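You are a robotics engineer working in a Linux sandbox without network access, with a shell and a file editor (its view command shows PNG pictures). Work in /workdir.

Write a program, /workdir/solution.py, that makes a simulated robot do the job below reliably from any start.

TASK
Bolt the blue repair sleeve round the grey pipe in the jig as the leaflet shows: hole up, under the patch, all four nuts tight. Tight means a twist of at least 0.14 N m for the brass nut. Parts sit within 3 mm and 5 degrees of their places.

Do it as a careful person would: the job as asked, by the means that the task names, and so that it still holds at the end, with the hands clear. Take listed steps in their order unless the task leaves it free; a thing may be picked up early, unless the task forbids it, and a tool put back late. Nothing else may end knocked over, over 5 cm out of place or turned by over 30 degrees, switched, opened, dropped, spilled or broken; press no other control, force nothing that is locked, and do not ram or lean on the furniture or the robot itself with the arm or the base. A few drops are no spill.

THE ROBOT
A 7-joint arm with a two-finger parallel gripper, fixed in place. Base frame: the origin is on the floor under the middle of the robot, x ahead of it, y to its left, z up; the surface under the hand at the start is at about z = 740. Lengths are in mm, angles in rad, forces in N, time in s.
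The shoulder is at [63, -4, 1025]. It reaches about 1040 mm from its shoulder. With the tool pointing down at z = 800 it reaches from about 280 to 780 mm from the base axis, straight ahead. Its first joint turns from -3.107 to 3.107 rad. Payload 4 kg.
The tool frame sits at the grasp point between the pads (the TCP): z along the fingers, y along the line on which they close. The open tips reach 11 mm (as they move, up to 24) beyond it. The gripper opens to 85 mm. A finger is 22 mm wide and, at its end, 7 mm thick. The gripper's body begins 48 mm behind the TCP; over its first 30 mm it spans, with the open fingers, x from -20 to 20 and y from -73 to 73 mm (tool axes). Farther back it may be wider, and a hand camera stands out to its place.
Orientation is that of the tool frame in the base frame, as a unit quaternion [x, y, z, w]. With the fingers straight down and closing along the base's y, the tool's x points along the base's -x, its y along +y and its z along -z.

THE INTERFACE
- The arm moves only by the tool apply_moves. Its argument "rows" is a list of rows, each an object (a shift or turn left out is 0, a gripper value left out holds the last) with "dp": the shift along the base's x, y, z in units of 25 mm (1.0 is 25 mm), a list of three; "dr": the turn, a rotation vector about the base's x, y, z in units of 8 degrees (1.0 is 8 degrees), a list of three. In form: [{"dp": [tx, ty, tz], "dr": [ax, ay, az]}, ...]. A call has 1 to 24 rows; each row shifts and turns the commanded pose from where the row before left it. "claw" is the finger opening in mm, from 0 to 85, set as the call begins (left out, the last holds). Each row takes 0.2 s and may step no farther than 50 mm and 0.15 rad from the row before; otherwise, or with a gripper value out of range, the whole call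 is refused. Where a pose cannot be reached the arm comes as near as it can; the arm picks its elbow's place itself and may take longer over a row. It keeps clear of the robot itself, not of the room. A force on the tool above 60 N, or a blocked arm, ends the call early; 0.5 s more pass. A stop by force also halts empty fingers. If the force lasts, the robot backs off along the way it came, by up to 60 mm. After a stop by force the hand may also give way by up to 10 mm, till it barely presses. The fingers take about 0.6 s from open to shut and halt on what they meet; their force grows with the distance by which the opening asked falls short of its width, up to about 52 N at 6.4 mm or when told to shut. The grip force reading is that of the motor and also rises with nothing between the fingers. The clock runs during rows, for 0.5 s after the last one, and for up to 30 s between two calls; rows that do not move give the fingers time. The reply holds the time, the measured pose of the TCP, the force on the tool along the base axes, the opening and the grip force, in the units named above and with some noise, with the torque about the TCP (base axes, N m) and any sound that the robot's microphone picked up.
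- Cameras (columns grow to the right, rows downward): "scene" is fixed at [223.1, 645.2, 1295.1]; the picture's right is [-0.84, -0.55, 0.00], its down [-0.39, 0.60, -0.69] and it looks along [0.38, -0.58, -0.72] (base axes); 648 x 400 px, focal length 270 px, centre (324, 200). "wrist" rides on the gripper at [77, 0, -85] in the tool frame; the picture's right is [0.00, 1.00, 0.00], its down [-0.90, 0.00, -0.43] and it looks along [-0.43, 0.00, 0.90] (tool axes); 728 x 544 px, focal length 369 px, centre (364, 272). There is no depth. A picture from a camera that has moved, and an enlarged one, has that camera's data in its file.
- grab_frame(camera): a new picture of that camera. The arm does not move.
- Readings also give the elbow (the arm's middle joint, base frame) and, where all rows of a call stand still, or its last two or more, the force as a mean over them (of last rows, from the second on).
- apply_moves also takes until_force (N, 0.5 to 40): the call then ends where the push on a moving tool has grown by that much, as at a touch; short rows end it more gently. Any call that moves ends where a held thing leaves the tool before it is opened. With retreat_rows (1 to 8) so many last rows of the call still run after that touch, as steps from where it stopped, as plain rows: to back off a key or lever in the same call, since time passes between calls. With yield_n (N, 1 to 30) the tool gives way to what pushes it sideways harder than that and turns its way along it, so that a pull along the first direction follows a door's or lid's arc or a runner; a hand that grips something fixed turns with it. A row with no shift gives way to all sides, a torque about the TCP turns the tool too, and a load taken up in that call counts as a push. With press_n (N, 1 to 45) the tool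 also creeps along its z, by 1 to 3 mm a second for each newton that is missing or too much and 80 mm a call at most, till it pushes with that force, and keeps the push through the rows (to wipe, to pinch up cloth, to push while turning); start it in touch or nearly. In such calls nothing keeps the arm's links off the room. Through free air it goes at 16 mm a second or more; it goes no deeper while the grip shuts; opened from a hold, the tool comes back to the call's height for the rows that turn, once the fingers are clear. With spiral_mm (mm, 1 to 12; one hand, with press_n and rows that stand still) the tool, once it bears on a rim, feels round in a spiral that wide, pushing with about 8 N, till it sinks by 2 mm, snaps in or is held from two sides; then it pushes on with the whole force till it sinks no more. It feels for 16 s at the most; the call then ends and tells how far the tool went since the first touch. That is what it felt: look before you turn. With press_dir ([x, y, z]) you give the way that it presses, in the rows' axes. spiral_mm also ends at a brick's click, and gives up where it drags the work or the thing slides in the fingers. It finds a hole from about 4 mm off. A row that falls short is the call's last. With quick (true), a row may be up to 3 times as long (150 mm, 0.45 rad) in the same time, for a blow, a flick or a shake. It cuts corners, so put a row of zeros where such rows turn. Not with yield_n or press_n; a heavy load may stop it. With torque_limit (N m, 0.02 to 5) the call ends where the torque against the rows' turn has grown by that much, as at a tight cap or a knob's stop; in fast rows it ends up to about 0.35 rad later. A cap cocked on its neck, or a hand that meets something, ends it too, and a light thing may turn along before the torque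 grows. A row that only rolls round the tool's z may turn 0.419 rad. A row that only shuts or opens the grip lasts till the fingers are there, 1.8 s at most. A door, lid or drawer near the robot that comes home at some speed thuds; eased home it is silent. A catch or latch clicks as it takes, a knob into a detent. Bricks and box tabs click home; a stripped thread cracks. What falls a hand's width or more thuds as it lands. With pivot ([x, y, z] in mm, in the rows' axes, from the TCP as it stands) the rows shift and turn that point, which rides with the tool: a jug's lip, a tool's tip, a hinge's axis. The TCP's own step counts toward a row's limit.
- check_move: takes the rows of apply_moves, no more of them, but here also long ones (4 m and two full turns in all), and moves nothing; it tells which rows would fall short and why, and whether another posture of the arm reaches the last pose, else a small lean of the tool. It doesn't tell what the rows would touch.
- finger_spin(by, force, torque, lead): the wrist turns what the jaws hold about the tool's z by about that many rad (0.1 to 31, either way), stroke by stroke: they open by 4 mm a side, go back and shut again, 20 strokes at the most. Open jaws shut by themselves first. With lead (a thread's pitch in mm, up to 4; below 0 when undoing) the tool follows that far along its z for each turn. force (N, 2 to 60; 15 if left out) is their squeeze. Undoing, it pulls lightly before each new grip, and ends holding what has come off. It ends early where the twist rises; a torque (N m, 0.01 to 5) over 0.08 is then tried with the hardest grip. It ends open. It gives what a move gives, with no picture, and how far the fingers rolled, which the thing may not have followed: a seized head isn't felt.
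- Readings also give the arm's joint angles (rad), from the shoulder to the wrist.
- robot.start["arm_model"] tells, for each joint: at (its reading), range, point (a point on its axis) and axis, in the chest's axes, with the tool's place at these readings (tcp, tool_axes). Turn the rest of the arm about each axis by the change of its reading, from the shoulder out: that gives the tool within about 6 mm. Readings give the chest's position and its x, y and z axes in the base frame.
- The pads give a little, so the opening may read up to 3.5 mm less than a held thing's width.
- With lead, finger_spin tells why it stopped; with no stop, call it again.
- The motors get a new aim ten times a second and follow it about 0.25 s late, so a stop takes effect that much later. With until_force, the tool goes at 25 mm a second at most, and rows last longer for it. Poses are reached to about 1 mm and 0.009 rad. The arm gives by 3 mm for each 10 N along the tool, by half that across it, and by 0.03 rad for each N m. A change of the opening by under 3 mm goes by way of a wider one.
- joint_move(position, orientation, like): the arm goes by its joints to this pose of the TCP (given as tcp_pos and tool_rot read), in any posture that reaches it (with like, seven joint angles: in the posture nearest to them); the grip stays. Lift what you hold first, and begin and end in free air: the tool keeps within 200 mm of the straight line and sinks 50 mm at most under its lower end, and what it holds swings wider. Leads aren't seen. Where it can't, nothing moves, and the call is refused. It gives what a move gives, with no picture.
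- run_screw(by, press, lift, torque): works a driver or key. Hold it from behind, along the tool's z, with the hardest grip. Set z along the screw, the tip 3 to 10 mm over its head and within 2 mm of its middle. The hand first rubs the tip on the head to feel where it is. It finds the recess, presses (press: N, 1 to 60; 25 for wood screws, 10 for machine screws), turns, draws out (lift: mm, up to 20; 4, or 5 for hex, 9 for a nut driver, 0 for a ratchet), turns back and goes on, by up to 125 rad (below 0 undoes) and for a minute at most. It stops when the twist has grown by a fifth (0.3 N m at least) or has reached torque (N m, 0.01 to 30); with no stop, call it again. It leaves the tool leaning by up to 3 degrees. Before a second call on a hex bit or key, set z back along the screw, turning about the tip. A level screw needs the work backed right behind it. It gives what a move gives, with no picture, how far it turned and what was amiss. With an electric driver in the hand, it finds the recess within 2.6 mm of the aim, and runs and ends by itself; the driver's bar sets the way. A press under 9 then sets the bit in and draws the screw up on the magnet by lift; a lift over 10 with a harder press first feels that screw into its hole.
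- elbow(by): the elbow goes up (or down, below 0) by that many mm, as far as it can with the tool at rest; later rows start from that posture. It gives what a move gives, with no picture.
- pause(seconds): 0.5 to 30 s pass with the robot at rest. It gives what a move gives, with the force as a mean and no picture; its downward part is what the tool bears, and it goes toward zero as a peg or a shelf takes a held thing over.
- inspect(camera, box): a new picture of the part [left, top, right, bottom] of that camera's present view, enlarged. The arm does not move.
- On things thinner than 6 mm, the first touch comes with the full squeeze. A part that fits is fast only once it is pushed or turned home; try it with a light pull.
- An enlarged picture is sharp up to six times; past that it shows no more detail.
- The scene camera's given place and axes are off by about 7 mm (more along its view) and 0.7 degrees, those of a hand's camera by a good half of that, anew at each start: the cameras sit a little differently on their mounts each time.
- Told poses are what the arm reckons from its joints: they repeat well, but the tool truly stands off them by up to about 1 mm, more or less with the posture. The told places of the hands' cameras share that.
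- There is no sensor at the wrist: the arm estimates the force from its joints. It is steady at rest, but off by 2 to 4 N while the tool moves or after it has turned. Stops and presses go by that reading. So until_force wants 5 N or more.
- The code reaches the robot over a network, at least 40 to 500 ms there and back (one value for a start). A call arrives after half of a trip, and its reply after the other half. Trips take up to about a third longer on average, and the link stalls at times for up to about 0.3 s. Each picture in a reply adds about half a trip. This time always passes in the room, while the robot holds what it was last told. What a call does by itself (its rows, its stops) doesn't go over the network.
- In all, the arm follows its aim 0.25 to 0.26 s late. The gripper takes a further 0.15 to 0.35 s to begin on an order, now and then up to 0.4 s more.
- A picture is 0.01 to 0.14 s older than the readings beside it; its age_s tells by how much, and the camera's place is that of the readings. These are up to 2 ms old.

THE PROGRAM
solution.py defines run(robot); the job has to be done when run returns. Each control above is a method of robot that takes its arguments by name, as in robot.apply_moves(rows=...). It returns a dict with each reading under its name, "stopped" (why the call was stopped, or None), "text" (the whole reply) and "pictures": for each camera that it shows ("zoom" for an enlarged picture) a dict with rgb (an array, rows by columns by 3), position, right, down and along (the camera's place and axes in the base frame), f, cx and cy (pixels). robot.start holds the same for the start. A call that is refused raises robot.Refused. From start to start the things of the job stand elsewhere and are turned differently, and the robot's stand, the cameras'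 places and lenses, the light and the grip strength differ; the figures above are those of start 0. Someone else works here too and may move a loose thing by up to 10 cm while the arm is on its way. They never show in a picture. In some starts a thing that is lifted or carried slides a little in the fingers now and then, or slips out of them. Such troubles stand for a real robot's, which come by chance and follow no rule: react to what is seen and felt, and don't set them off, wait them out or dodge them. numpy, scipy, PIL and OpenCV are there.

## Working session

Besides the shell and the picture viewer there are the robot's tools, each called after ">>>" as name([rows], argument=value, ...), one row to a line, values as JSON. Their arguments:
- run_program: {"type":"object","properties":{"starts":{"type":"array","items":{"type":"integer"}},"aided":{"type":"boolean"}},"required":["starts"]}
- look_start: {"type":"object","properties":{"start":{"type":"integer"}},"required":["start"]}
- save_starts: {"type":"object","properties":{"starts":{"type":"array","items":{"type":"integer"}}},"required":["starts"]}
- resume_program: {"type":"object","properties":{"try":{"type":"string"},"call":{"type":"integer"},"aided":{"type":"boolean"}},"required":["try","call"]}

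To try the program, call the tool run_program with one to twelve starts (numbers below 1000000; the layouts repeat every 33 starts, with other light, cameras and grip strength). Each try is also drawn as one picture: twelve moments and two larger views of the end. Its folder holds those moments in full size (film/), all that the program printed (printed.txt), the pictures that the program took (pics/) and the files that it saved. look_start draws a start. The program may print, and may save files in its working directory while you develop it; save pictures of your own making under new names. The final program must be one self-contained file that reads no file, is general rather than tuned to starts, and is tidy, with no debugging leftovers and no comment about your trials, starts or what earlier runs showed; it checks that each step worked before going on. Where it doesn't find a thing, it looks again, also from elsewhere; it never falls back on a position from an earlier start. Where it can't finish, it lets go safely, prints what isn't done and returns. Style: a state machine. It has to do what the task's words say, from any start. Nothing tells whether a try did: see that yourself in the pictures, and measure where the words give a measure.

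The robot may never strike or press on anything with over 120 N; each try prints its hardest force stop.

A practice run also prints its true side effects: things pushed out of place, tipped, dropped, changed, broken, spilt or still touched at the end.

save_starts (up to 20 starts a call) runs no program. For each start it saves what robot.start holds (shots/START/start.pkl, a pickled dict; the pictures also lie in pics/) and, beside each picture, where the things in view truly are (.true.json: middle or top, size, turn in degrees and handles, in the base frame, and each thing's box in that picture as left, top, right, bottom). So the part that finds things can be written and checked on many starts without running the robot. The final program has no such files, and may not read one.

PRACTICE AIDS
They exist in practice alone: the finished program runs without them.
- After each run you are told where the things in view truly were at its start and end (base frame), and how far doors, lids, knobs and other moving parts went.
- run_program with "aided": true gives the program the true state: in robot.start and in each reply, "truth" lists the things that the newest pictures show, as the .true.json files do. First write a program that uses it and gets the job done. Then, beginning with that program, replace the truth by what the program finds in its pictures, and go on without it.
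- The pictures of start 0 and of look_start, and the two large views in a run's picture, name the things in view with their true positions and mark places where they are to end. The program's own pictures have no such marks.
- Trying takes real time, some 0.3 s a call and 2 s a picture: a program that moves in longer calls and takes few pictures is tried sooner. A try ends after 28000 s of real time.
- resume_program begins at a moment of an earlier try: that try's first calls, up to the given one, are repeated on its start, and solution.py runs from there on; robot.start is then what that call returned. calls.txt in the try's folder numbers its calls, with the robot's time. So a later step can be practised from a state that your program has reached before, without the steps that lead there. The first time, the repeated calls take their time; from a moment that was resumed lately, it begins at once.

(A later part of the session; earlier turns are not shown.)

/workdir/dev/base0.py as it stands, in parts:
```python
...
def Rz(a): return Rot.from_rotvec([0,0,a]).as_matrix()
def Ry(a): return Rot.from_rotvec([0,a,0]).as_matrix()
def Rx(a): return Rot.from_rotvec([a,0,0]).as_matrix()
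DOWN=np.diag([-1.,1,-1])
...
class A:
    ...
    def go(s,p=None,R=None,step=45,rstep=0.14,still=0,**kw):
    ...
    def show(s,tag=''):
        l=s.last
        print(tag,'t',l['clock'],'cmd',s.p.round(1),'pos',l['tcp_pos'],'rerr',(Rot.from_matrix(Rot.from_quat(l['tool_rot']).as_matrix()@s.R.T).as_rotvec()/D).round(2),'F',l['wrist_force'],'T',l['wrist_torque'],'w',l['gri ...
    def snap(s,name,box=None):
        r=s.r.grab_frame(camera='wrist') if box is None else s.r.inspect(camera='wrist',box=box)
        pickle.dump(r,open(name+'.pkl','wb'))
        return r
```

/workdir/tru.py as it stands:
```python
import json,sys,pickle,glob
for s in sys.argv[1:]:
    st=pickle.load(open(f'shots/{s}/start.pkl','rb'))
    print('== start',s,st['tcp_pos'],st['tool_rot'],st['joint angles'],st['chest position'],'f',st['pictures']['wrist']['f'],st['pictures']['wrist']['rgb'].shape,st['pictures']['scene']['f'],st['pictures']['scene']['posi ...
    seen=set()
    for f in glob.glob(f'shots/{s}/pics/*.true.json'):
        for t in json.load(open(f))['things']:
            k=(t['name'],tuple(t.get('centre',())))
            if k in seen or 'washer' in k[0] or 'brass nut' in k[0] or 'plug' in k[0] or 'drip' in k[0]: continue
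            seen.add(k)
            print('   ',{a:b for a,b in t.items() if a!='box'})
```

```bash
cd /workdir/runs/002_start1; ls . pics film; head -60 printed.txt | cut -c1-400; cat calls.txt | cut -c1-200 | head -20
```

```text
.:
board.pkl
boardz.pkl
calls.txt
film
film.png
jig.pkl
jigz.pkl
leaf.pkl
leafz0.pkl
leafz1.pkl
leafz2.pkl
leafz3.pkl
leafz4.pkl
lower.pkl
lowerz.pkl
patch.pkl
patchz.pkl
pics
printed.txt
rest.pkl
restz.pkl
solution.py
upper.pkl
upperz.pkl
wr.pkl
wrz.pkl

film:
00_0s.png
01_5s.png
02_5s.png
03_10s.png
04_16s.png
05_16s.png
06_22s.png
07_22s.png
08_28s.png
09_34s.png
10_34s.png
11_36s.png

pics:
000_scene.json
000_scene.png
000_wrist.json
000_wrist.png
002_wrist.json
002_wrist.png
003_zoom.json
003_zoom.png
004_zoom.json
004_zoom.png
005_zoom.json
005_zoom.png
006_zoom.json
006_zoom.png
008_zoom.json
008_zoom.png
011_wrist.json
011_wrist.png
013_zoom.json
013_zoom.png
016_wrist.json
016_wrist.png
017_zoom.json
017_zoom.png
021_wrist.json
021_wrist.png
022_zoom.json
022_zoom.png
026_wrist.json
026_wrist.png
027_zoom.json
027_zoom.png
030_wrist.json
030_wrist.png
031_zoom.json
031_zoom.png
035_wrist.json
035_wrist.png
036_zoom.json
036_zoom.png
040_wrist.json
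040_wrist.png
041_zoom.json
041_zoom.png
/workdir/runs/002_start1 ['.link', 'solution.py', 'printed.txt', 'pics']
['Refused', 'start']
 t 3.4 cmd [ 480.  250. 1000.] pos [480.1, 250.0, 1000.2] rerr [ 0.16  0.11 -0.03] F [-6.1, -1.1, -2.6] T [0.12, -0.59, 0.38] w 85.2 0.0 None
clock: 3.4
tcp_pos: [480.1, 250.0, 1000.2]
tool_rot: [0.001, 0.82, 0.001, 0.573]
wrist_force: [-6.1, -1.1, -2.6]
wrist_torque: [0.12, -0.59, 0.38]
gripper_width: 85.2
gripper_force: 0.0
joint angles: [0.747, 0.494, -0.447, 2.358, 1.902, 1.29, 0.4]
elbow: [209.1, 130.1, 1396.0]
joints allow a turn about the tool's z of: [3.491, -2.618]
chest position: [0.1, 0.0, 1024.8]
chest axes: [[1.0, 0.0, 0.0], [0.0, 1.0, 0.0], [0.0, 0.0, 1.0]]
dict_keys(['stopped', 'text', 'clock', 'tcp_pos', 'tool_rot', 'wrist_force', 'wrist_torque', 'gripper_width', 'gripper_force', 'joint angles', 'elbow', "joints allow a turn about the tool's z of", 'chest position', 'chest axes', 'truth', 'pictures']) dict_keys([])
taken
dict_keys(['stopped', 'text', 'taken', 'truth', 'pictures'])
{'name': 'studded lower shell', 'centre': [396.0, 80.0, 766.0], 'size': [60.0, 83.0, 52.0], 'yaw': -40.0, 'tilt': 0, 'foot_top_z': [740.0, 792.0]}
{'name': 'holed grey pipe', 'centre': [455.0, 220.0, 753.0], 'size': [200.0, 27.0, 27.0], 'yaw': 87.0, 'tilt': 149, 'foot_top_z': [735.0, 772.0]}
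{'name': 'rubber patch', 'centre': [371.0, 385.0, 748.0], 'size': [56.0, 33.0, 15.0], 'yaw': -68.0, 'tilt': 0, 'foot_top_z': [740.0, 755.0]}
{'name': 'arched upper shell', 'centre': [558.0, 60.0, 750.0], 'size': [60.0, 83.0, 21.0], 'yaw': -180.0, 'tilt': 0, 'foot_top_z': [740.0, 761.0]}
{'name': 'peg board', 'centre': [381.0, 240.0, 755.0], 'size': [164.0, 76.0, 30.0], 'yaw': -112.0, 'tilt': 0, 'foot_top_z': [740.0, 770.0]}
{'name': 'tee socket wrench', 'centre': [656.0, 80.0, 808.0], 'size': [96.0, 21.0, 116.0], 'yaw': -74.0, 'tilt': 0, 'foot_top_z': [750.0, 866.0]}
{'name': 'pipe rest', 'centre': [560.0, 430.0, 752.0], 'size': [140.0, 44.0, 24.0], 'yaw': 0.0, 'tilt': 0, 'foot_top_z': [740.0, 764.0]}
{'name': 'wrench block', 'centre': [656.0, 80.0, 760.0], 'size': [90.0, 54.0, 40.0], 'yaw': -74.0, 'tilt': 0, 'foot_top_z': [740.0, 780.0]}
{'name': 'purple plug', 'centre': [511.0, 490.0, 747.0], 'size': [14.0, 14.0, 41.0], 'yaw': -90.0, 'tilt': 90, 'foot_top_z': [740.0, 754.0]}
{'name': 'purple drip tube', 'centre': [412.0, 514.0, 744.0], 'corners': [[349.0, 530.0, 743.0], [349.0, 498.0, 743.0], [491.0, 490.0, 747.0], [491.0, 538.0, 747.0]], 'top_z': 747.0}
{'name': 'purple plug', 'centre': [511.0, 538.0, 747.0], 'size': [14.0, 14.0, 41.0], 'yaw': -90.0, 'tilt': 90, 'foot_top_z': [740.0, 754.0]}
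{'name': 'sleeve leaflet', 'centre': [842.0, 312.0, 873.0], 'size': [420.0, 193.0, 265.0], 'yaw': -85.0, 'tilt': 0, 'foot_top_z': [740.0, 1005.0]}
{'name': 'orange plug', 'centre': [511.0, 582.0, 747.0], 'size': [14.0, 14.0, 41.0], 'yaw': -90.0, 'tilt': 90, 'foot_top_z': [740.0, 754.0]}
{'name': 'orange drip tube', 'centre': [412.0, 606.0, 744.0], 'corners': [[349.0, 622.0, 743.0], [349.0, 590.0, 743.0], [491.0, 582.0, 747.0], [491.0, 630.0, 747.0]], 'top_z': 747.0}
3.40 times; it has an f, cx and cy of its own
{'position': array([374.3, 248.7, 956.7]), 'right': array([0.0019, 1.    , 0.0014]), 'down': array([-0.0942, -0.0012,  0.9955]), 'along': array([ 0.9955, -0.002 ,  0.0942]), 'f': 1255.0, 'cx': 0.2, 'cy': 176.8, 'age_s': 0.018, 'rgb': (544, 728, 3)}
jig t 9.9 cmd [590. 230. 880.] pos [589.4, 230.5, 880.4] rerr [-0.11  0.23  0.  ] F [-2.4, -1.9, 0.8] T [0.41, -0.38, 0.01] w 85.2 0.1 None
lower t 14.0 cmd [426.  80. 880.] pos [424.9, 80.1, 880.3] rerr [-0.11  0.34  0.11] F [-0.7, -1.8, -1.3] T [0.28, -0.22, 0.06] w 85.2 0.1 None
upper t 17.5 cmd [588.  60. 900.] pos [587.9, 60.0, 901.0] rerr [-0.11  0.23  0.11] F [-0.6, 0.1, -0.1] T [-0.05, -0.25, 0.05] w 85.2 0.0 None
board t 22.0 cmd [411. 240. 880.] pos [411.7, 240.1, 880.9] rerr [-0.11  0.23  0.11] F [0.1, 0.1, -1.4] T [0.0, -0.06, 0.05] w 85.2 0.0 None
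patch t 25.6 cmd [401. 385. 880.] pos [401.3, 384.3, 880.1] rerr [-0.23  0.23  0.11] F [-0.6, -2.0, 0.8] T [0.27, -0.16, 0.09] w 85.2 0.0 None
rest t 30.3 cmd [590. 430. 880.] pos [589.8, 429.9, 880.4] rerr [-0.11  0.23  0.  ] F [0.7, -1.4, -1.5] T [0.16, -0.06, 0.0] w 85.2 0.0 None
wr t 34.7 cmd [686.  80. 930.] pos [685.9, 79.4, 931.0] rerr [-0.11  0.23  0.  ] F [-0.7, -2.0, -1.4] T [0.24, -0.17, -0.08] w 85.2 0.1 None
{'name': 'studded lower shell', 'centre': [396.0, 80.0, 766.0], 'size': [60.0, 83.0, 52.0], 'yaw': -40.0, 'tilt': 0, 'foot_top_z': [740.0, 792.0]}
{'name': 'holed grey pipe', 'centre': [455.0, 220.0, 753.0], 'size': [200.0, 27.0, 27.0], 'yaw': 87.0, 'tilt': 149, 'foot_top_z': [735.0, 772.0]}
{'name': 'rubber patch', 'centre': [371.0, 385.0, 748.0], 'size': [56.0, 33.0, 15.0], 'yaw': -68.0, 'tilt': 0, 'foot_top_z': [740.0, 755.0]}
{'name': 'arched upper shell', 'centre': [558.0, 60.0, 750.0], 'size': [60.0, 83.0, 21.0], 'yaw': -180.0, 'tilt': 0, 'foot_top_z': [740.0, 761.0]}
{'name': 'tee socket wrench', 'centre': [656.0, 80.0, 808.0], 'size': [96.0, 21.0, 116.0], 'yaw': -74.0, 'tilt': 0, 'foot_top_z': [750.0, 866.0]}
{'name': 'wrench block', 'centre': [656.0, 80.0, 760.0], 'size': [90.0, 54.0, 40.0], 'yaw': -74.0, 'tilt': 0, 'foot_top_z': [740.0, 780.0]}
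{'name': 'sleeve leaflet', 'centre': [842.0, 312.0, 873.0], 'size': [420.0, 193.0, 265.0], 'yaw': -85.0, 'tilt': 0, 'foot_top_z': [740.0, 1005.0]}
{'name': 'peg board', 'centre': [381.0, 240.0, 755.0], 'size': [164.0, 76.0, 30.0], 'yaw': -112.0, 'tilt': 0, 'foot_top_z': [740.0, 770.0]}
{'name': 'pipe rest', 'centre': [560.0, 430.0, 752.0], 'size': [140.0, 44.0, 24.0], 'yaw': 0.0, 'tilt': 0, 'foot_top_z': [740.0, 764.0]}
1 3.4 s apply_moves
2 3.6 s grab_frame
3 4.0 s inspect
4 4.4 s inspect
5 4.7 s inspect
6 5.1 s inspect
7 5.5 s inspect
8 8.7 s apply_moves
9 9.9 s apply_moves
10 10.2 s grab_frame
11 10.5 s inspect
12 12.7 s apply_moves
13 14.0 s apply_moves
14 14.2 s grab_frame
15 14.5 s inspect
16 16.4 s apply_moves
17 17.5 s apply_moves
18 17.8 s grab_frame
19 18.1 s inspect
20 20.9 s apply_moves
```

```bash
cd /workdir; cat > mont.py <<'E'
#!/usr/bin/env python3
# usage: mont.py out.png cols [-r] [-s scale] files...
import sys,pickle
from PIL import Image,ImageDraw
a=sys.argv[1:]; out=a.pop(0); cols=int(a.pop(0)); rot=False; sc=1
while a[0].startswith('-'):
    o=a.pop(0)
    if o=='-r': rot=True
    if o=='-s': sc=float(a.pop(0))
ims=[]
for f in a:
    if f.endswith('.pkl'):
        d=pickle.load(open(f,'rb')); im=Image.fromarray(list(d['pictures'].values())[0]['rgb'])
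    else: im=Image.open(f).convert('RGB')
    if rot: im=im.rotate(180)
    if sc!=1: im=im.resize((int(im.width*sc),int(im.height*sc)),Image.LANCZOS)
    ImageDraw.Draw(im).text((3,3),f[-40:],fill=(255,0,255))
    ims.append(im)
w=max(i.width for i in ims);h=max(i.height for i in ims)
W=Image.new('RGB',(w*cols,h*((len(ims)+cols-1)//cols)))
for k,i in enumerate(ims): W.paste(i,((k%cols)*w,(k//cols)*h))
W.save(out)
E
chmod +x mont.py; cd runs/002_start1; /workdir/mont.py /workdir/pics/a.png 2 -r leaf.pkl leafz0.pkl leafz4.pkl leafz3.pkl leafz2.pkl leafz1.pkl;  /workdir/mont.py /workdir/pics/b.png 2 jig.pkl jigz.pkl lowerz.pkl upperz.pkl boardz.pkl patchz.pkl
```

```text
(no output)
```

View /workdir/pics/a.png

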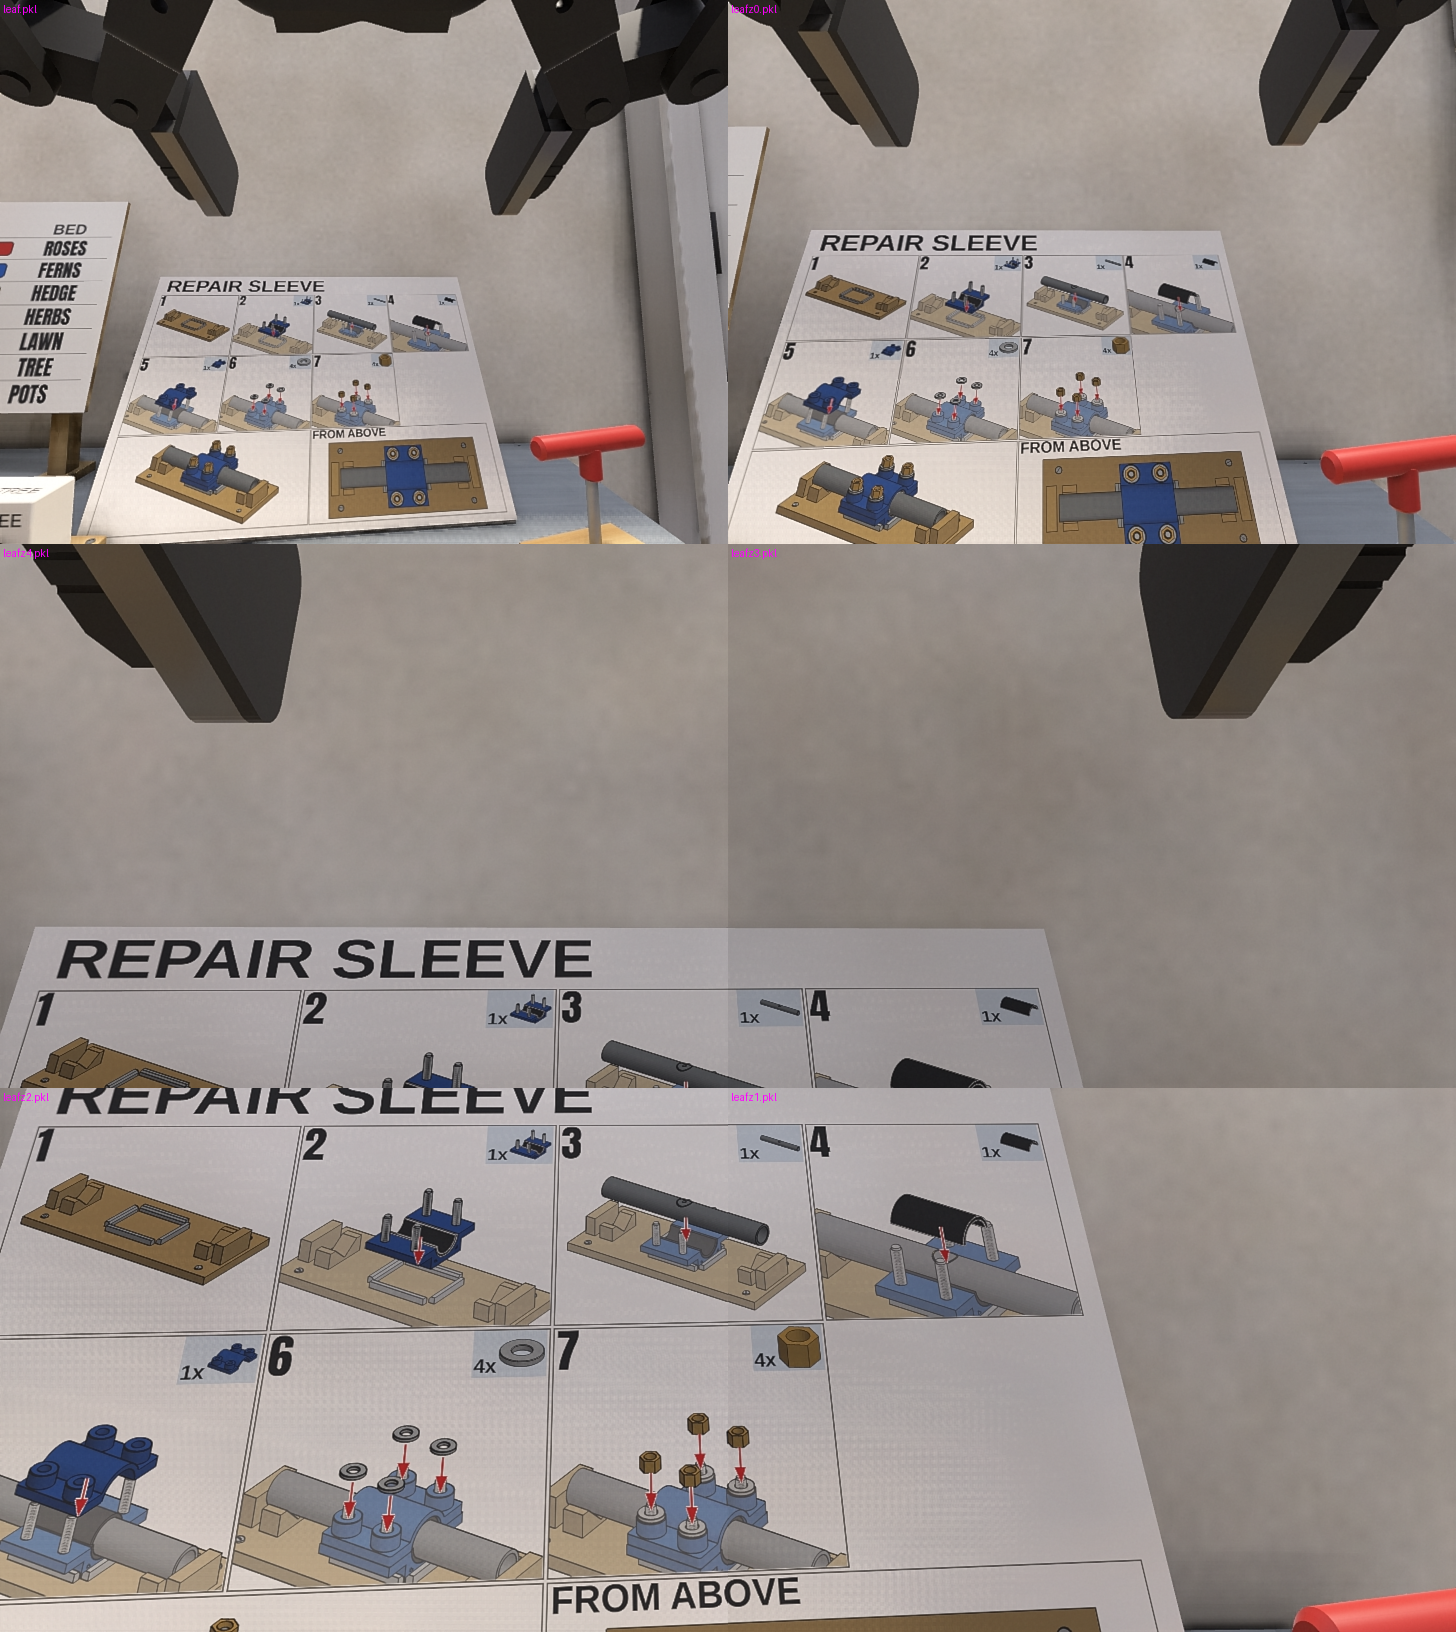

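View /workdir/pics/b.png

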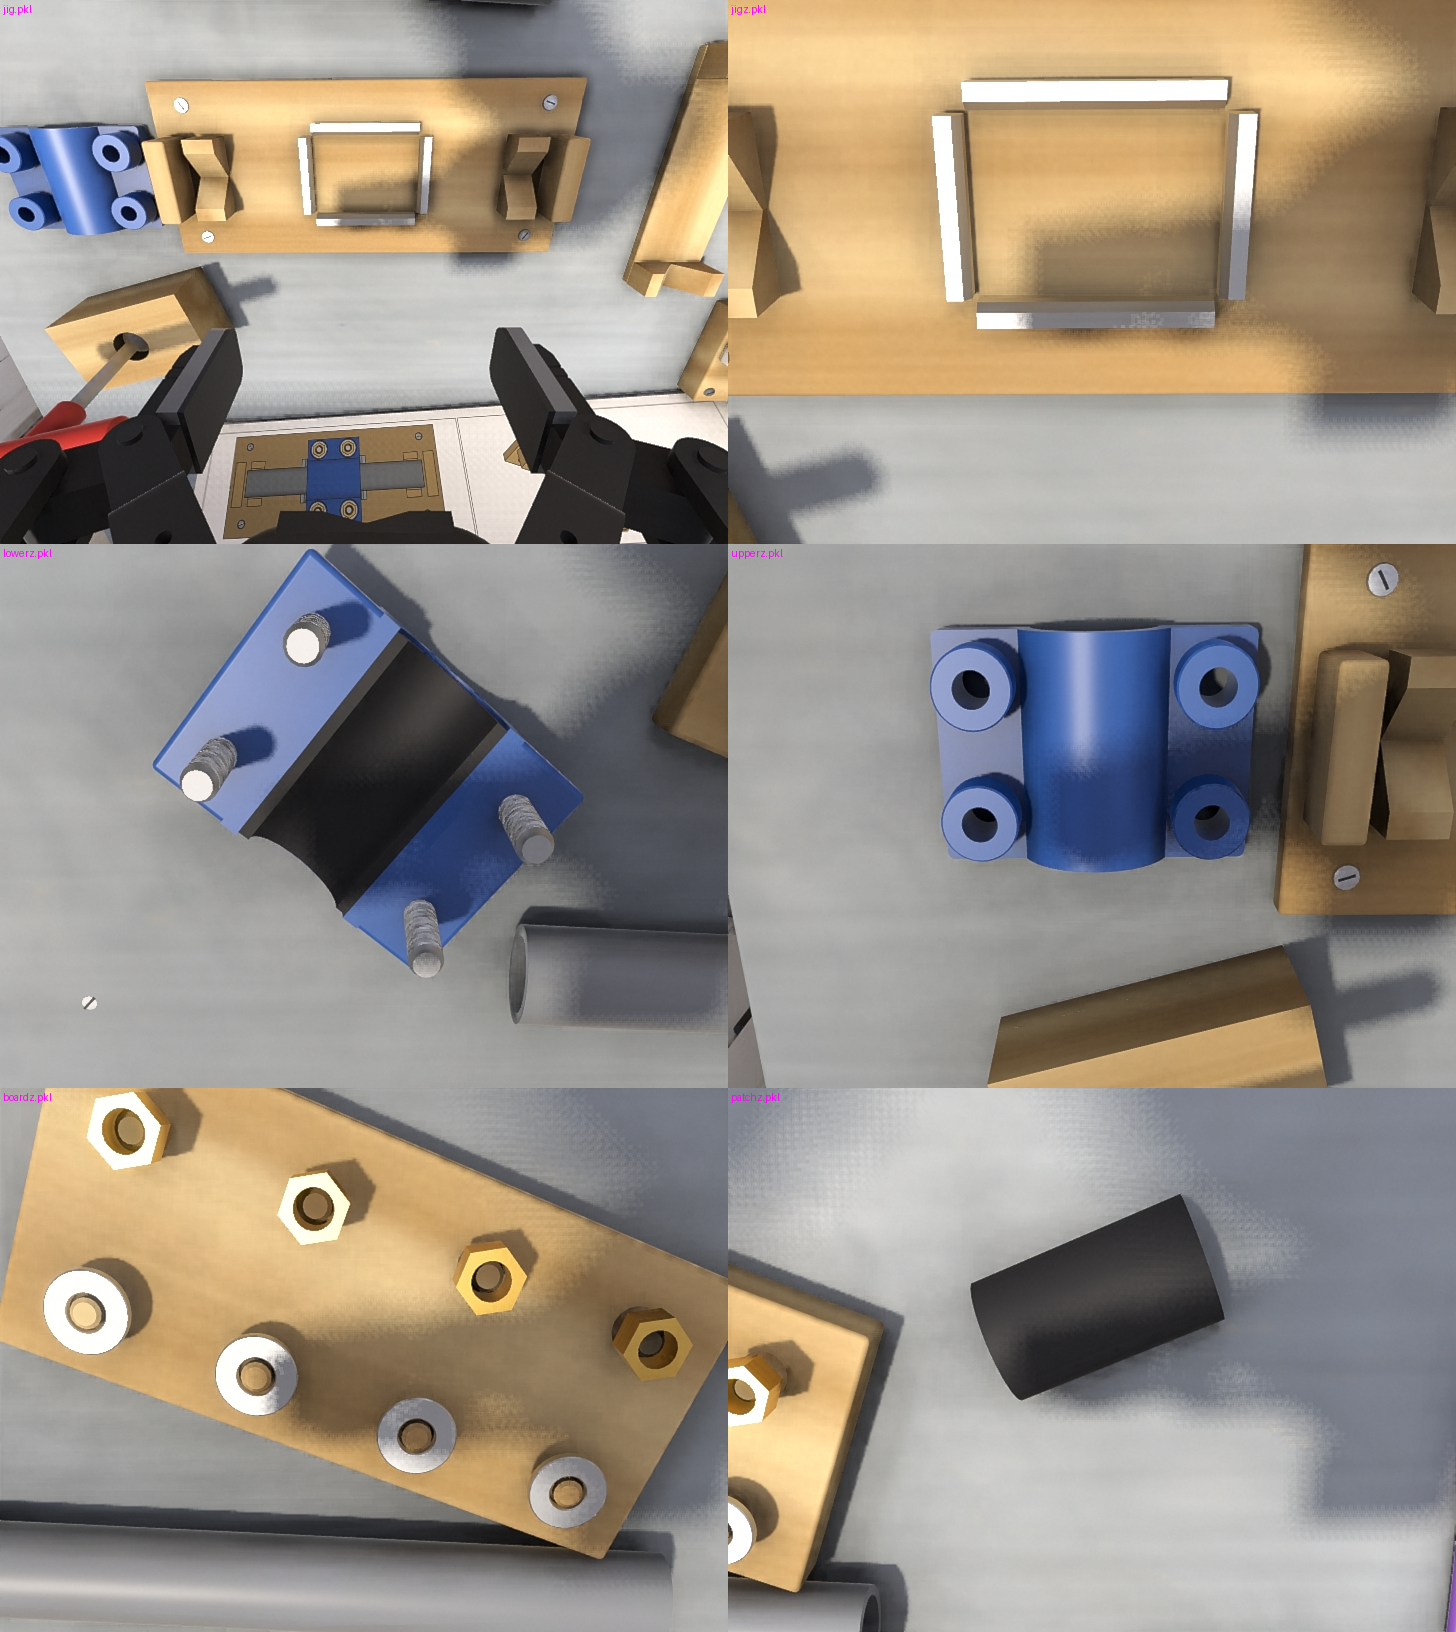

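View /workdir/runs/002_start1/film.png

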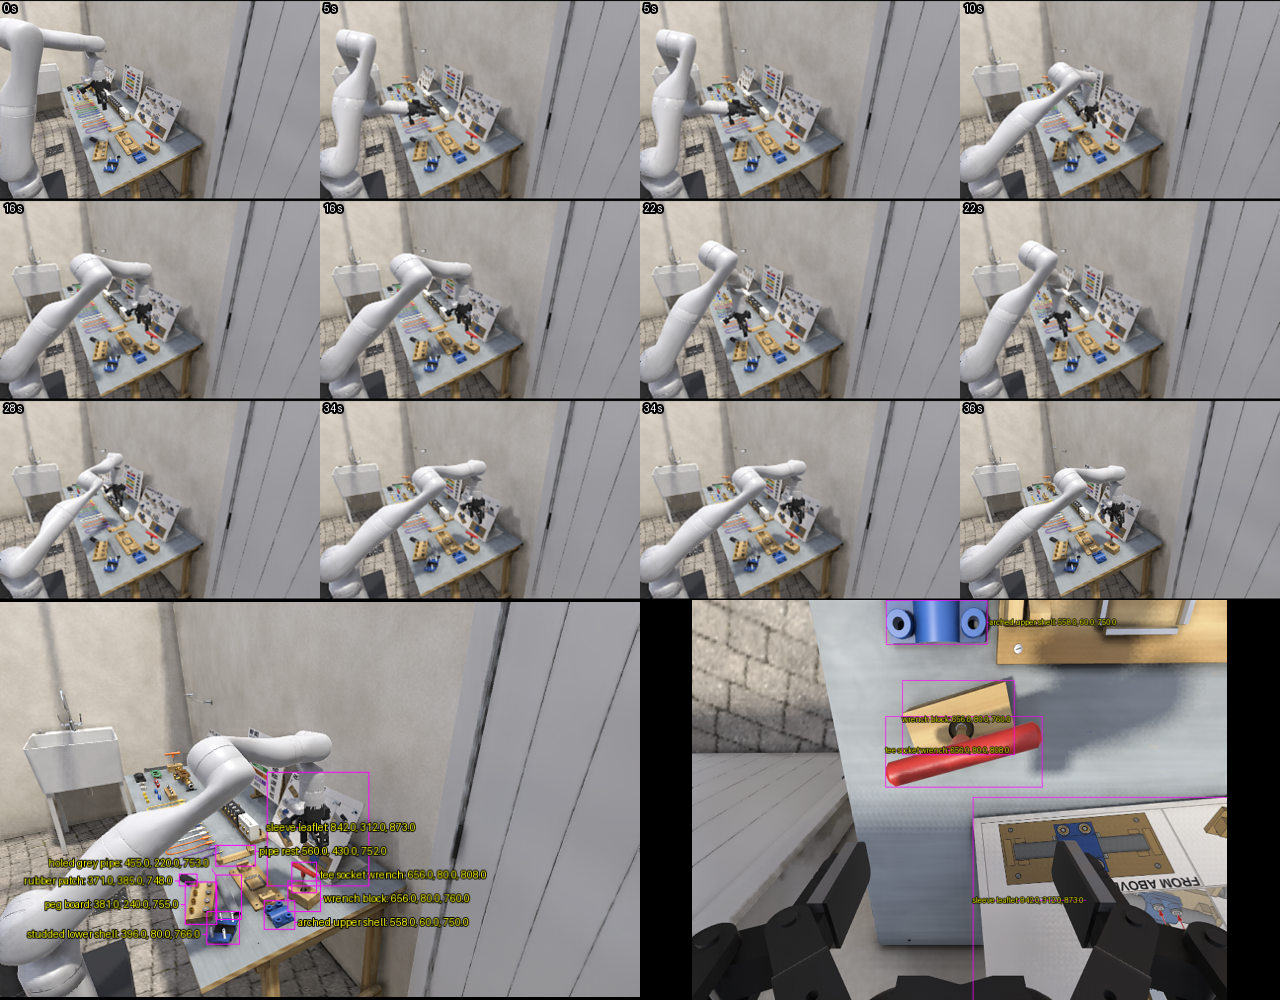

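>>> save_starts(starts=[12,13,14,15,16,17,18,19,20])

```text
shots/12: start.pkl, pics/000_scene.true.json, pics/000_wrist.true.json
shots/13: start.pkl, pics/000_scene.true.json, pics/000_wrist.true.json
shots/14: start.pkl, pics/000_scene.true.json, pics/000_wrist.true.json
shots/15: start.pkl, pics/000_scene.true.json, pics/000_wrist.true.json
shots/16: start.pkl, pics/000_scene.true.json, pics/000_wrist.true.json
shots/17: start.pkl, pics/000_scene.true.json, pics/000_wrist.true.json
shots/18: start.pkl, pics/000_scene.true.json, pics/000_wrist.true.json
shots/19: start.pkl, pics/000_scene.true.json, pics/000_wrist.true.json
shots/20: start.pkl, pics/000_scene.true.json, pics/000_wrist.true.json
```

```bash
cd /workdir; python3 tru.py 12 13 14 15 16 17 18 19 20 | sed "s/'//g; s/\.0\b//g; s/size: \[[^]]*\], //; s/name: //; s/centre: //"; ./mont.py pics/s.png 3 shots/{12,13,14,15,16,17,18,19,20}/pics/000_scene.png; ./mont.py pics/w.png 3 -s 0.85 shots/{12,13,14,15,16,17,18,19,20}/pics/000_wrist.png; ls -la --time-style=full-iso runs/002_start1 | cut -c 30-
```

```text
== start 12 [431.3, -87.7, 1079.2] [0, 1, 0.001, -0.002] [0.318, 0.188, 0.684, 1.578, -0.12, 1.421, -2.766] [0.1, -0.2, 1024.9] f 369.1 (544, 728, 3) 314.7 [  56.6  647.2 1297. ]
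    {studded lower shell, [534, 130, 766], yaw: 1, tilt: 0, foot_top_z: [740, 792]}
    {holed grey pipe, [516, 480, 753], yaw: 178, tilt: 11, foot_top_z: [738, 769]}
    {rubber patch, [509, 543, 748], yaw: 72, tilt: 0, foot_top_z: [740, 755]}
    {arched upper shell, [646, 141, 750], yaw: -91, tilt: 0, foot_top_z: [740, 761]}
    {tee socket wrench, [735, 121, 808], yaw: -90, tilt: 0, foot_top_z: [750, 866]}
== start 13 [485.4, 244.8, 1066.6] [0, 1, 0, 0] [0.283, 0.469, -0.403, 1.22, 0.18, 1.487, 2.48] [0, 0.1, 1025.1] f 369.1 (544, 728, 3) 270.7 [  49.9 -642.9 1297. ]
    {studded lower shell, [426, 104, 766], yaw: 49, tilt: 0, foot_top_z: [740, 792]}
    {holed grey pipe, [592, 337, 763], yaw: -164, tilt: 52, foot_top_z: [745, 782]}
    {rubber patch, [437, 493, 748], yaw: -177, tilt: 0, foot_top_z: [740, 755]}
    {arched upper shell, [560, 97, 750], yaw: 55, tilt: 0, foot_top_z: [740, 761]}
    {tee socket wrench, [661, 71, 808], yaw: -95, tilt: 0, foot_top_z: [750, 866]}
    {peg board, [416, 370, 755], yaw: -89, tilt: 0, foot_top_z: [740, 770]}
    {wrench block, [661, 71, 760], yaw: -95, tilt: 0, foot_top_z: [740, 780]}
    {pipe rest, [610, 480, 752], yaw: 0, tilt: 0, foot_top_z: [740, 764]}
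== start 14 [195.4, 416, 1047.3] [0, 1, 0, 0] [1.237, 0.316, -0.021, 1.471, 0.007, 1.354, 1.883] [0.1, -0.1, 1025] f 369.1 (544, 728, 3) 241.3 [ 218.4 -493.5 1456.2]
    {studded lower shell, [524, 92, 766], yaw: -165, tilt: 0, foot_top_z: [740, 792]}
    {holed grey pipe, [595, 431, 753], yaw: 171, tilt: 11, foot_top_z: [738, 769]}
    {rubber patch, [432, 421, 748], yaw: 138, tilt: 0, foot_top_z: [740, 755]}
    {arched upper shell, [633, 72, 750], yaw: -95, tilt: 0, foot_top_z: [740, 761]}
== start 15 [189.2, 418.7, 1057.3] [0, 1, -0.001, 0] [1.26, 0.314, -0.012, 1.443, 0.003, 1.386, 1.871] [0.1, 0.1, 1024.9] f 369.1 (544, 728, 3) 250.7 [ 218.6 -492.4 1298.3]
    {studded lower shell, [453, 116, 766], yaw: 106, tilt: 0, foot_top_z: [740, 792]}
    {holed grey pipe, [751, 312, 753], yaw: -94, tilt: 11, foot_top_z: [738, 769]}
    {rubber patch, [678, 602, 748], yaw: 179, tilt: 0, foot_top_z: [740, 755]}
    {arched upper shell, [560, 126, 750], yaw: -85, tilt: 0, foot_top_z: [740, 761]}
== start 16 [316, 356.7, 1068.2] [0, 1, 0, 0] [0.925, 0.311, -0.028, 1.412, 0.009, 1.419, 2.189] [0, -0, 1024.7] f 369.1 (544, 728, 3) 316.5 [ 398.8 -493.  1297.1]
    {studded lower shell, [495, 145, 766], yaw: -22, tilt: 0, foot_top_z: [740, 792]}
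    {holed grey pipe, [512, 514, 757], yaw: -87, tilt: 72, foot_top_z: [737, 777]}
    {rubber patch, [475, 457, 748], yaw: 136, tilt: 0, foot_top_z: [740, 755]}
    {arched upper shell, [641, 123, 750], yaw: -106, tilt: 0, foot_top_z: [740, 761]}
    {peg board, [486, 311, 755], yaw: -96, tilt: 0, foot_top_z: [740, 770]}
== start 17 [428.5, 167, 1071.8] [-0.001, 1, 0, 0] [0.002, 0.274, -0.56, 1.501, 0.147, 1.408, 2.573] [0, -0.1, 1024.8] f 369.1 (544, 728, 3) 245.5 [  57.3 -496.9 1299. ]
    {studded lower shell, [417, 32, 766], yaw: -147, tilt: 0, foot_top_z: [740, 792]}
    {holed grey pipe, [463, 518, 757], yaw: 78, tilt: 99, foot_top_z: [738, 777]}
    {rubber patch, [350, 364, 748], yaw: -14, tilt: 0, foot_top_z: [740, 755]}
    {arched upper shell, [561, 67, 750], yaw: -68, tilt: 0, foot_top_z: [740, 761]}
    {peg board, [403, 225, 755], yaw: -93, tilt: 0, foot_top_z: [740, 770]}
    {tee socket wrench, [667, 24, 808], yaw: -109, tilt: 0, foot_top_z: [750, 866]}
    {wrench block, [667, 24, 760], yaw: -109, tilt: 0, foot_top_z: [740, 780]}
    {pipe rest, [478, 459, 752], yaw: 12, tilt: 0, foot_top_z: [740, 764]}
== start 18 [325, 325, 1091] [-0.001, 1, 0, 0] [0.878, 0.257, -0.005, 1.414, 0.002, 1.471, 2.258] [-0.1, -0, 1024.8] f 369.1 (544, 728, 3) 308.6 [  57.2  648.2 1297.8]
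    {studded lower shell, [508, 44, 766], yaw: 38, tilt: 0, foot_top_z: [740, 792]}
    {holed grey pipe, [686, 299, 763], yaw: 19, tilt: 23, foot_top_z: [746, 781]}
    {rubber patch, [487, 356, 748], yaw: 180, tilt: 0, foot_top_z: [740, 755]}
    {arched upper shell, [627, 11, 750], yaw: -86, tilt: 0, foot_top_z: [740, 761]}
    {peg board, [495, 232, 755], yaw: -108, tilt: 0, foot_top_z: [740, 770]}
== start 19 [517.5, -105.2, 987.6] [0, 1, 0, 0] [0.271, 0.499, 0.784, 1.52, -0.361, 1.272, -2.583] [0.1, -0.1, 1024.9] f 369.1 (544, 728, 3) 241.1 [  56.9 -497.8 1457.3]
    {studded lower shell, [533, 86, 766], yaw: 65, tilt: 0, foot_top_z: [740, 792]}
    {holed grey pipe, [621, 497, 753], yaw: 173, tilt: 83, foot_top_z: [738, 768]}
    {rubber patch, [509, 438, 748], yaw: -162, tilt: 0, foot_top_z: [740, 755]}
    {arched upper shell, [647, 43, 750], yaw: -33, tilt: 0, foot_top_z: [740, 761]}
    {tee socket wrench, [745, 35, 808], yaw: -90, tilt: 0, foot_top_z: [750, 866]}
    {wrench block, [745, 35, 760], yaw: -90, tilt: 0, foot_top_z: [740, 780]}
== start 20 [464.6, 66.4, 1014.8] [-0.001, 1, 0, 0.001] [-0.508, 0.428, -0.967, 1.618, 0.365, 1.286, 2.621] [-0.1, 0.1, 1024.8] f 369.1 (544, 728, 3) 296.1 [  56.7  648.3 1296.6]
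    {studded lower shell, [546, 36, 766], yaw: -92, tilt: 0, foot_top_z: [740, 792]}
    {holed grey pipe, [710, 229, 770], yaw: -1, tilt: 0, foot_top_z: [757, 784]}
    {rubber patch, [626, 360, 748], yaw: -166, tilt: 0, foot_top_z: [740, 755]}
    {arched upper shell, [683, 51, 750], yaw: -61, tilt: 0, foot_top_z: [740, 761]}
    {peg board, [531, 318, 755], yaw: -91, tilt: 0, foot_top_z: [740, 770]}
    {tee socket wrench, [827, 16, 808], yaw: -93, tilt: 0, foot_top_z: [750, 866]}
    {wrench block, [827, 16, 760], yaw: -93, tilt: 0, foot_top_z: [740, 780]}

096 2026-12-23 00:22:37.239280821 +0000 .
096 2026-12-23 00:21:43.595278257 +0000 ..
746 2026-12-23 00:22:12.179155288 +0000 board.pkl
825 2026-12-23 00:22:13.092304238 +0000 boardz.pkl
696 1970-01-01 00:00:00.000000000 +0000 calls.txt
096 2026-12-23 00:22:37.223280820 +0000 film
244 1970-01-01 00:00:00.000000000 +0000 film.png
666 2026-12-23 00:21:57.847278938 +0000 jig.pkl
745 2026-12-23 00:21:58.892886790 +0000 jigz.pkl
666 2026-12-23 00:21:48.453126973 +0000 leaf.pkl
745 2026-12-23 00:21:49.531278541 +0000 leafz0.pkl
745 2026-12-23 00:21:50.575278590 +0000 leafz1.pkl
745 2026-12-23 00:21:51.571278638 +0000 leafz2.pkl
745 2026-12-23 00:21:52.453429194 +0000 leafz3.pkl
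745 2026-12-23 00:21:53.424568841 +0000 leafz4.pkl
749 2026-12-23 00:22:02.600393984 +0000 lower.pkl
828 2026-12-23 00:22:03.429921190 +0000 lowerz.pkl
828 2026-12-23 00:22:16.671025491 +0000 patch.pkl
907 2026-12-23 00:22:17.554001937 +0000 patchz.pkl
096 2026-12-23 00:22:28.790588581 +0000 pics
662 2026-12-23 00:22:28.806935535 +0000 printed.txt
907 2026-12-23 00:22:22.299600318 +0000 rest.pkl
066 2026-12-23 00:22:23.301751442 +0000 restz.pkl
558 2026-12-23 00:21:43.602115815 +0000 solution.py
879 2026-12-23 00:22:07.140519570 +0000 upper.pkl
958 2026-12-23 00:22:07.957889198 +0000 upperz.pkl
879 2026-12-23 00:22:27.809959489 +0000 wr.pkl
958 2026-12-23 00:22:28.806935535 +0000 wrz.pkl
```

View /workdir/pics/w.png

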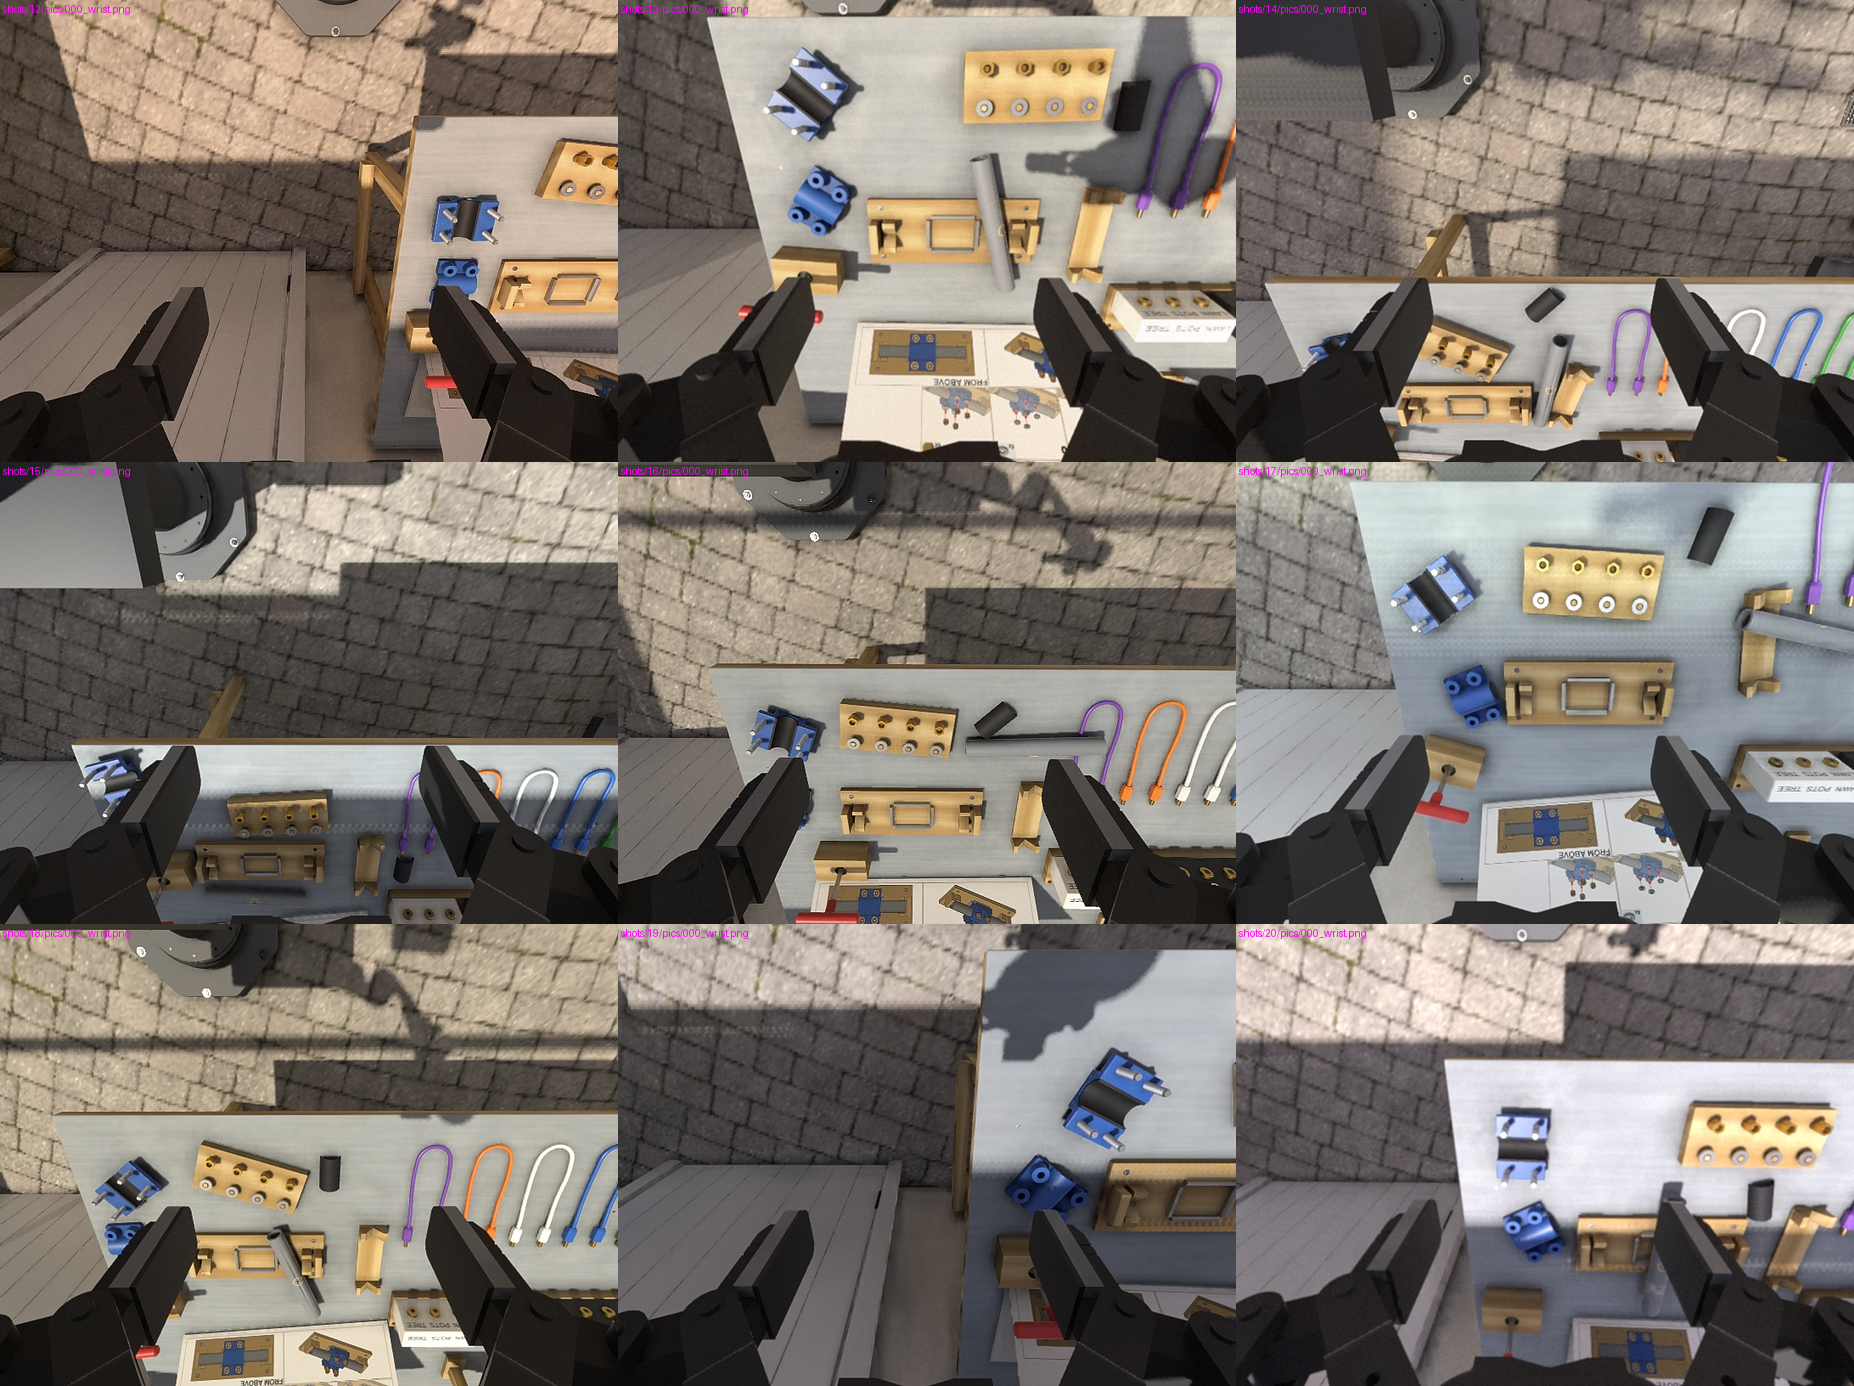

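```bash
cd /workdir; cat >> dev/base0.py <<'E'
def tool(h,tilt=0.,side=0.):
    return Rz(h-np.pi)@Ry(-tilt)@Rx(side)@DOWN
CAMP=np.array([77.,0,-85])
def wrap(a): return (a+np.pi)%(2*np.pi)-np.pi
def j7(p,R):
    w=p-309.5*R[:,2]; return wrap(np.arctan2(R[1,0]+R[0,1],R[0,0]-R[1,1])-np.arctan2(w[1],w[0]-60))
def fly(a,p,R,zs=960):
    p=np.array(p,float)
    z=max(zs,p[2],a.p[2])
    if a.p[2]<z: a.go([a.p[0],a.p[1],z])
    j0,j1=j7(a.p,a.R),j7(p,R)
    if abs(j1-j0)>2.0:
        m=(a.p+p)/2; m[2]=z
        a.go(m,tool((j0+j1)/2+np.arctan2(m[1],m[0]-60)))
    a.go([p[0],p[1],z],R)
    a.go(p,R,still=2)
def view(a,name,T,h,tilt,dist,half=None):
    R=tool(h*D,tilt*D); ang=13*D
    ray=np.array([-np.sin(ang),0,np.cos(ang)])
    p=np.array(T)-R@(CAMP+dist*ray)
    fly(a,p,R); a.show(name); print('   ',a.last['joint angles'],j7(p,R))
    r=a.snap(name)
    if half:
        s=half/dist*369; v=272-369*np.tan(25.5*D-ang)
        a.snap(name+'z',[int(364-s*4/3),int(v-s),int(364+s*4/3),int(v+s)])
E
cat dev/base0.py - > solution.py <<'E'
def run(robot):
    a=A(robot)
    a.go([500,250,950]); a.show()
    for i in range(3):
        a.go(); a.show('still')
    for d in [(.3,0,0)]*4+[(-.3,0,0)]*4+[(0,.3,0)]*3+[(0,0,-.3)]*3+[(0,0,20),(0,0,-20),(20,0,0),(-20,0,0),(0,20,0),(0,-20,0)]:
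        a.go(a.p+d); a.show(str(d))
    for w in (85,70,60,45,33,19,13,0,85):
        a.go(claw=w,still=3); a.show('claw'); a.snap('claw%d'%w); a.snap('claw%dz'%w,[184,274,544,544])
    J=[556,235,755]
    for i,(h,t,d) in enumerate([(180,-13,260),(135,0,260),(90,-13,260),(90,25,260),(20,-25,260),(-45,-13,260),(-90,25,260),(-135,25,260),(180,30,260),(180,48,260)]):
        view(a,'jig%d'%i,J,h,t,d,45)
    L=[396,80,760]
    for i,(h,t,d) in enumerate([(140,-13,220),(140,35,220),(50,35,220),(-40,50,220),(-130,50,220),(-90,25,220)]):
        view(a,'low%d'%i,L,h,t,d,50)
    U=[558,60,750]
    for i,(h,t,d) in enumerate([(-90,-13,220),(-90,50,220),(-150,45,220),(170,25,220)]):
        view(a,'up%d'%i,U,h,t,d,45)
    B=[381,240,760]
    for i,(h,t,d) in enumerate([(158,-13,220),(100,45,220),(-22,40,220),(-70,25,220)]):
        view(a,'brd%d'%i,B,h,t,d,45)
    P=[371,385,748]
    for i,(h,t,d) in enumerate([(22,-13,200),(112,50,200),(22,40,200)]):
        view(a,'pat%d'%i,P,h,t,d,30)
    Q=[560,430,752]
    for i,(h,t,d) in enumerate([(90,-13,220),(180,40,220),(130,35,220),(-90,30,220)]):
        view(a,'rest%d'%i,Q,h,t,d,60)
E
```

```text
(no output)
```

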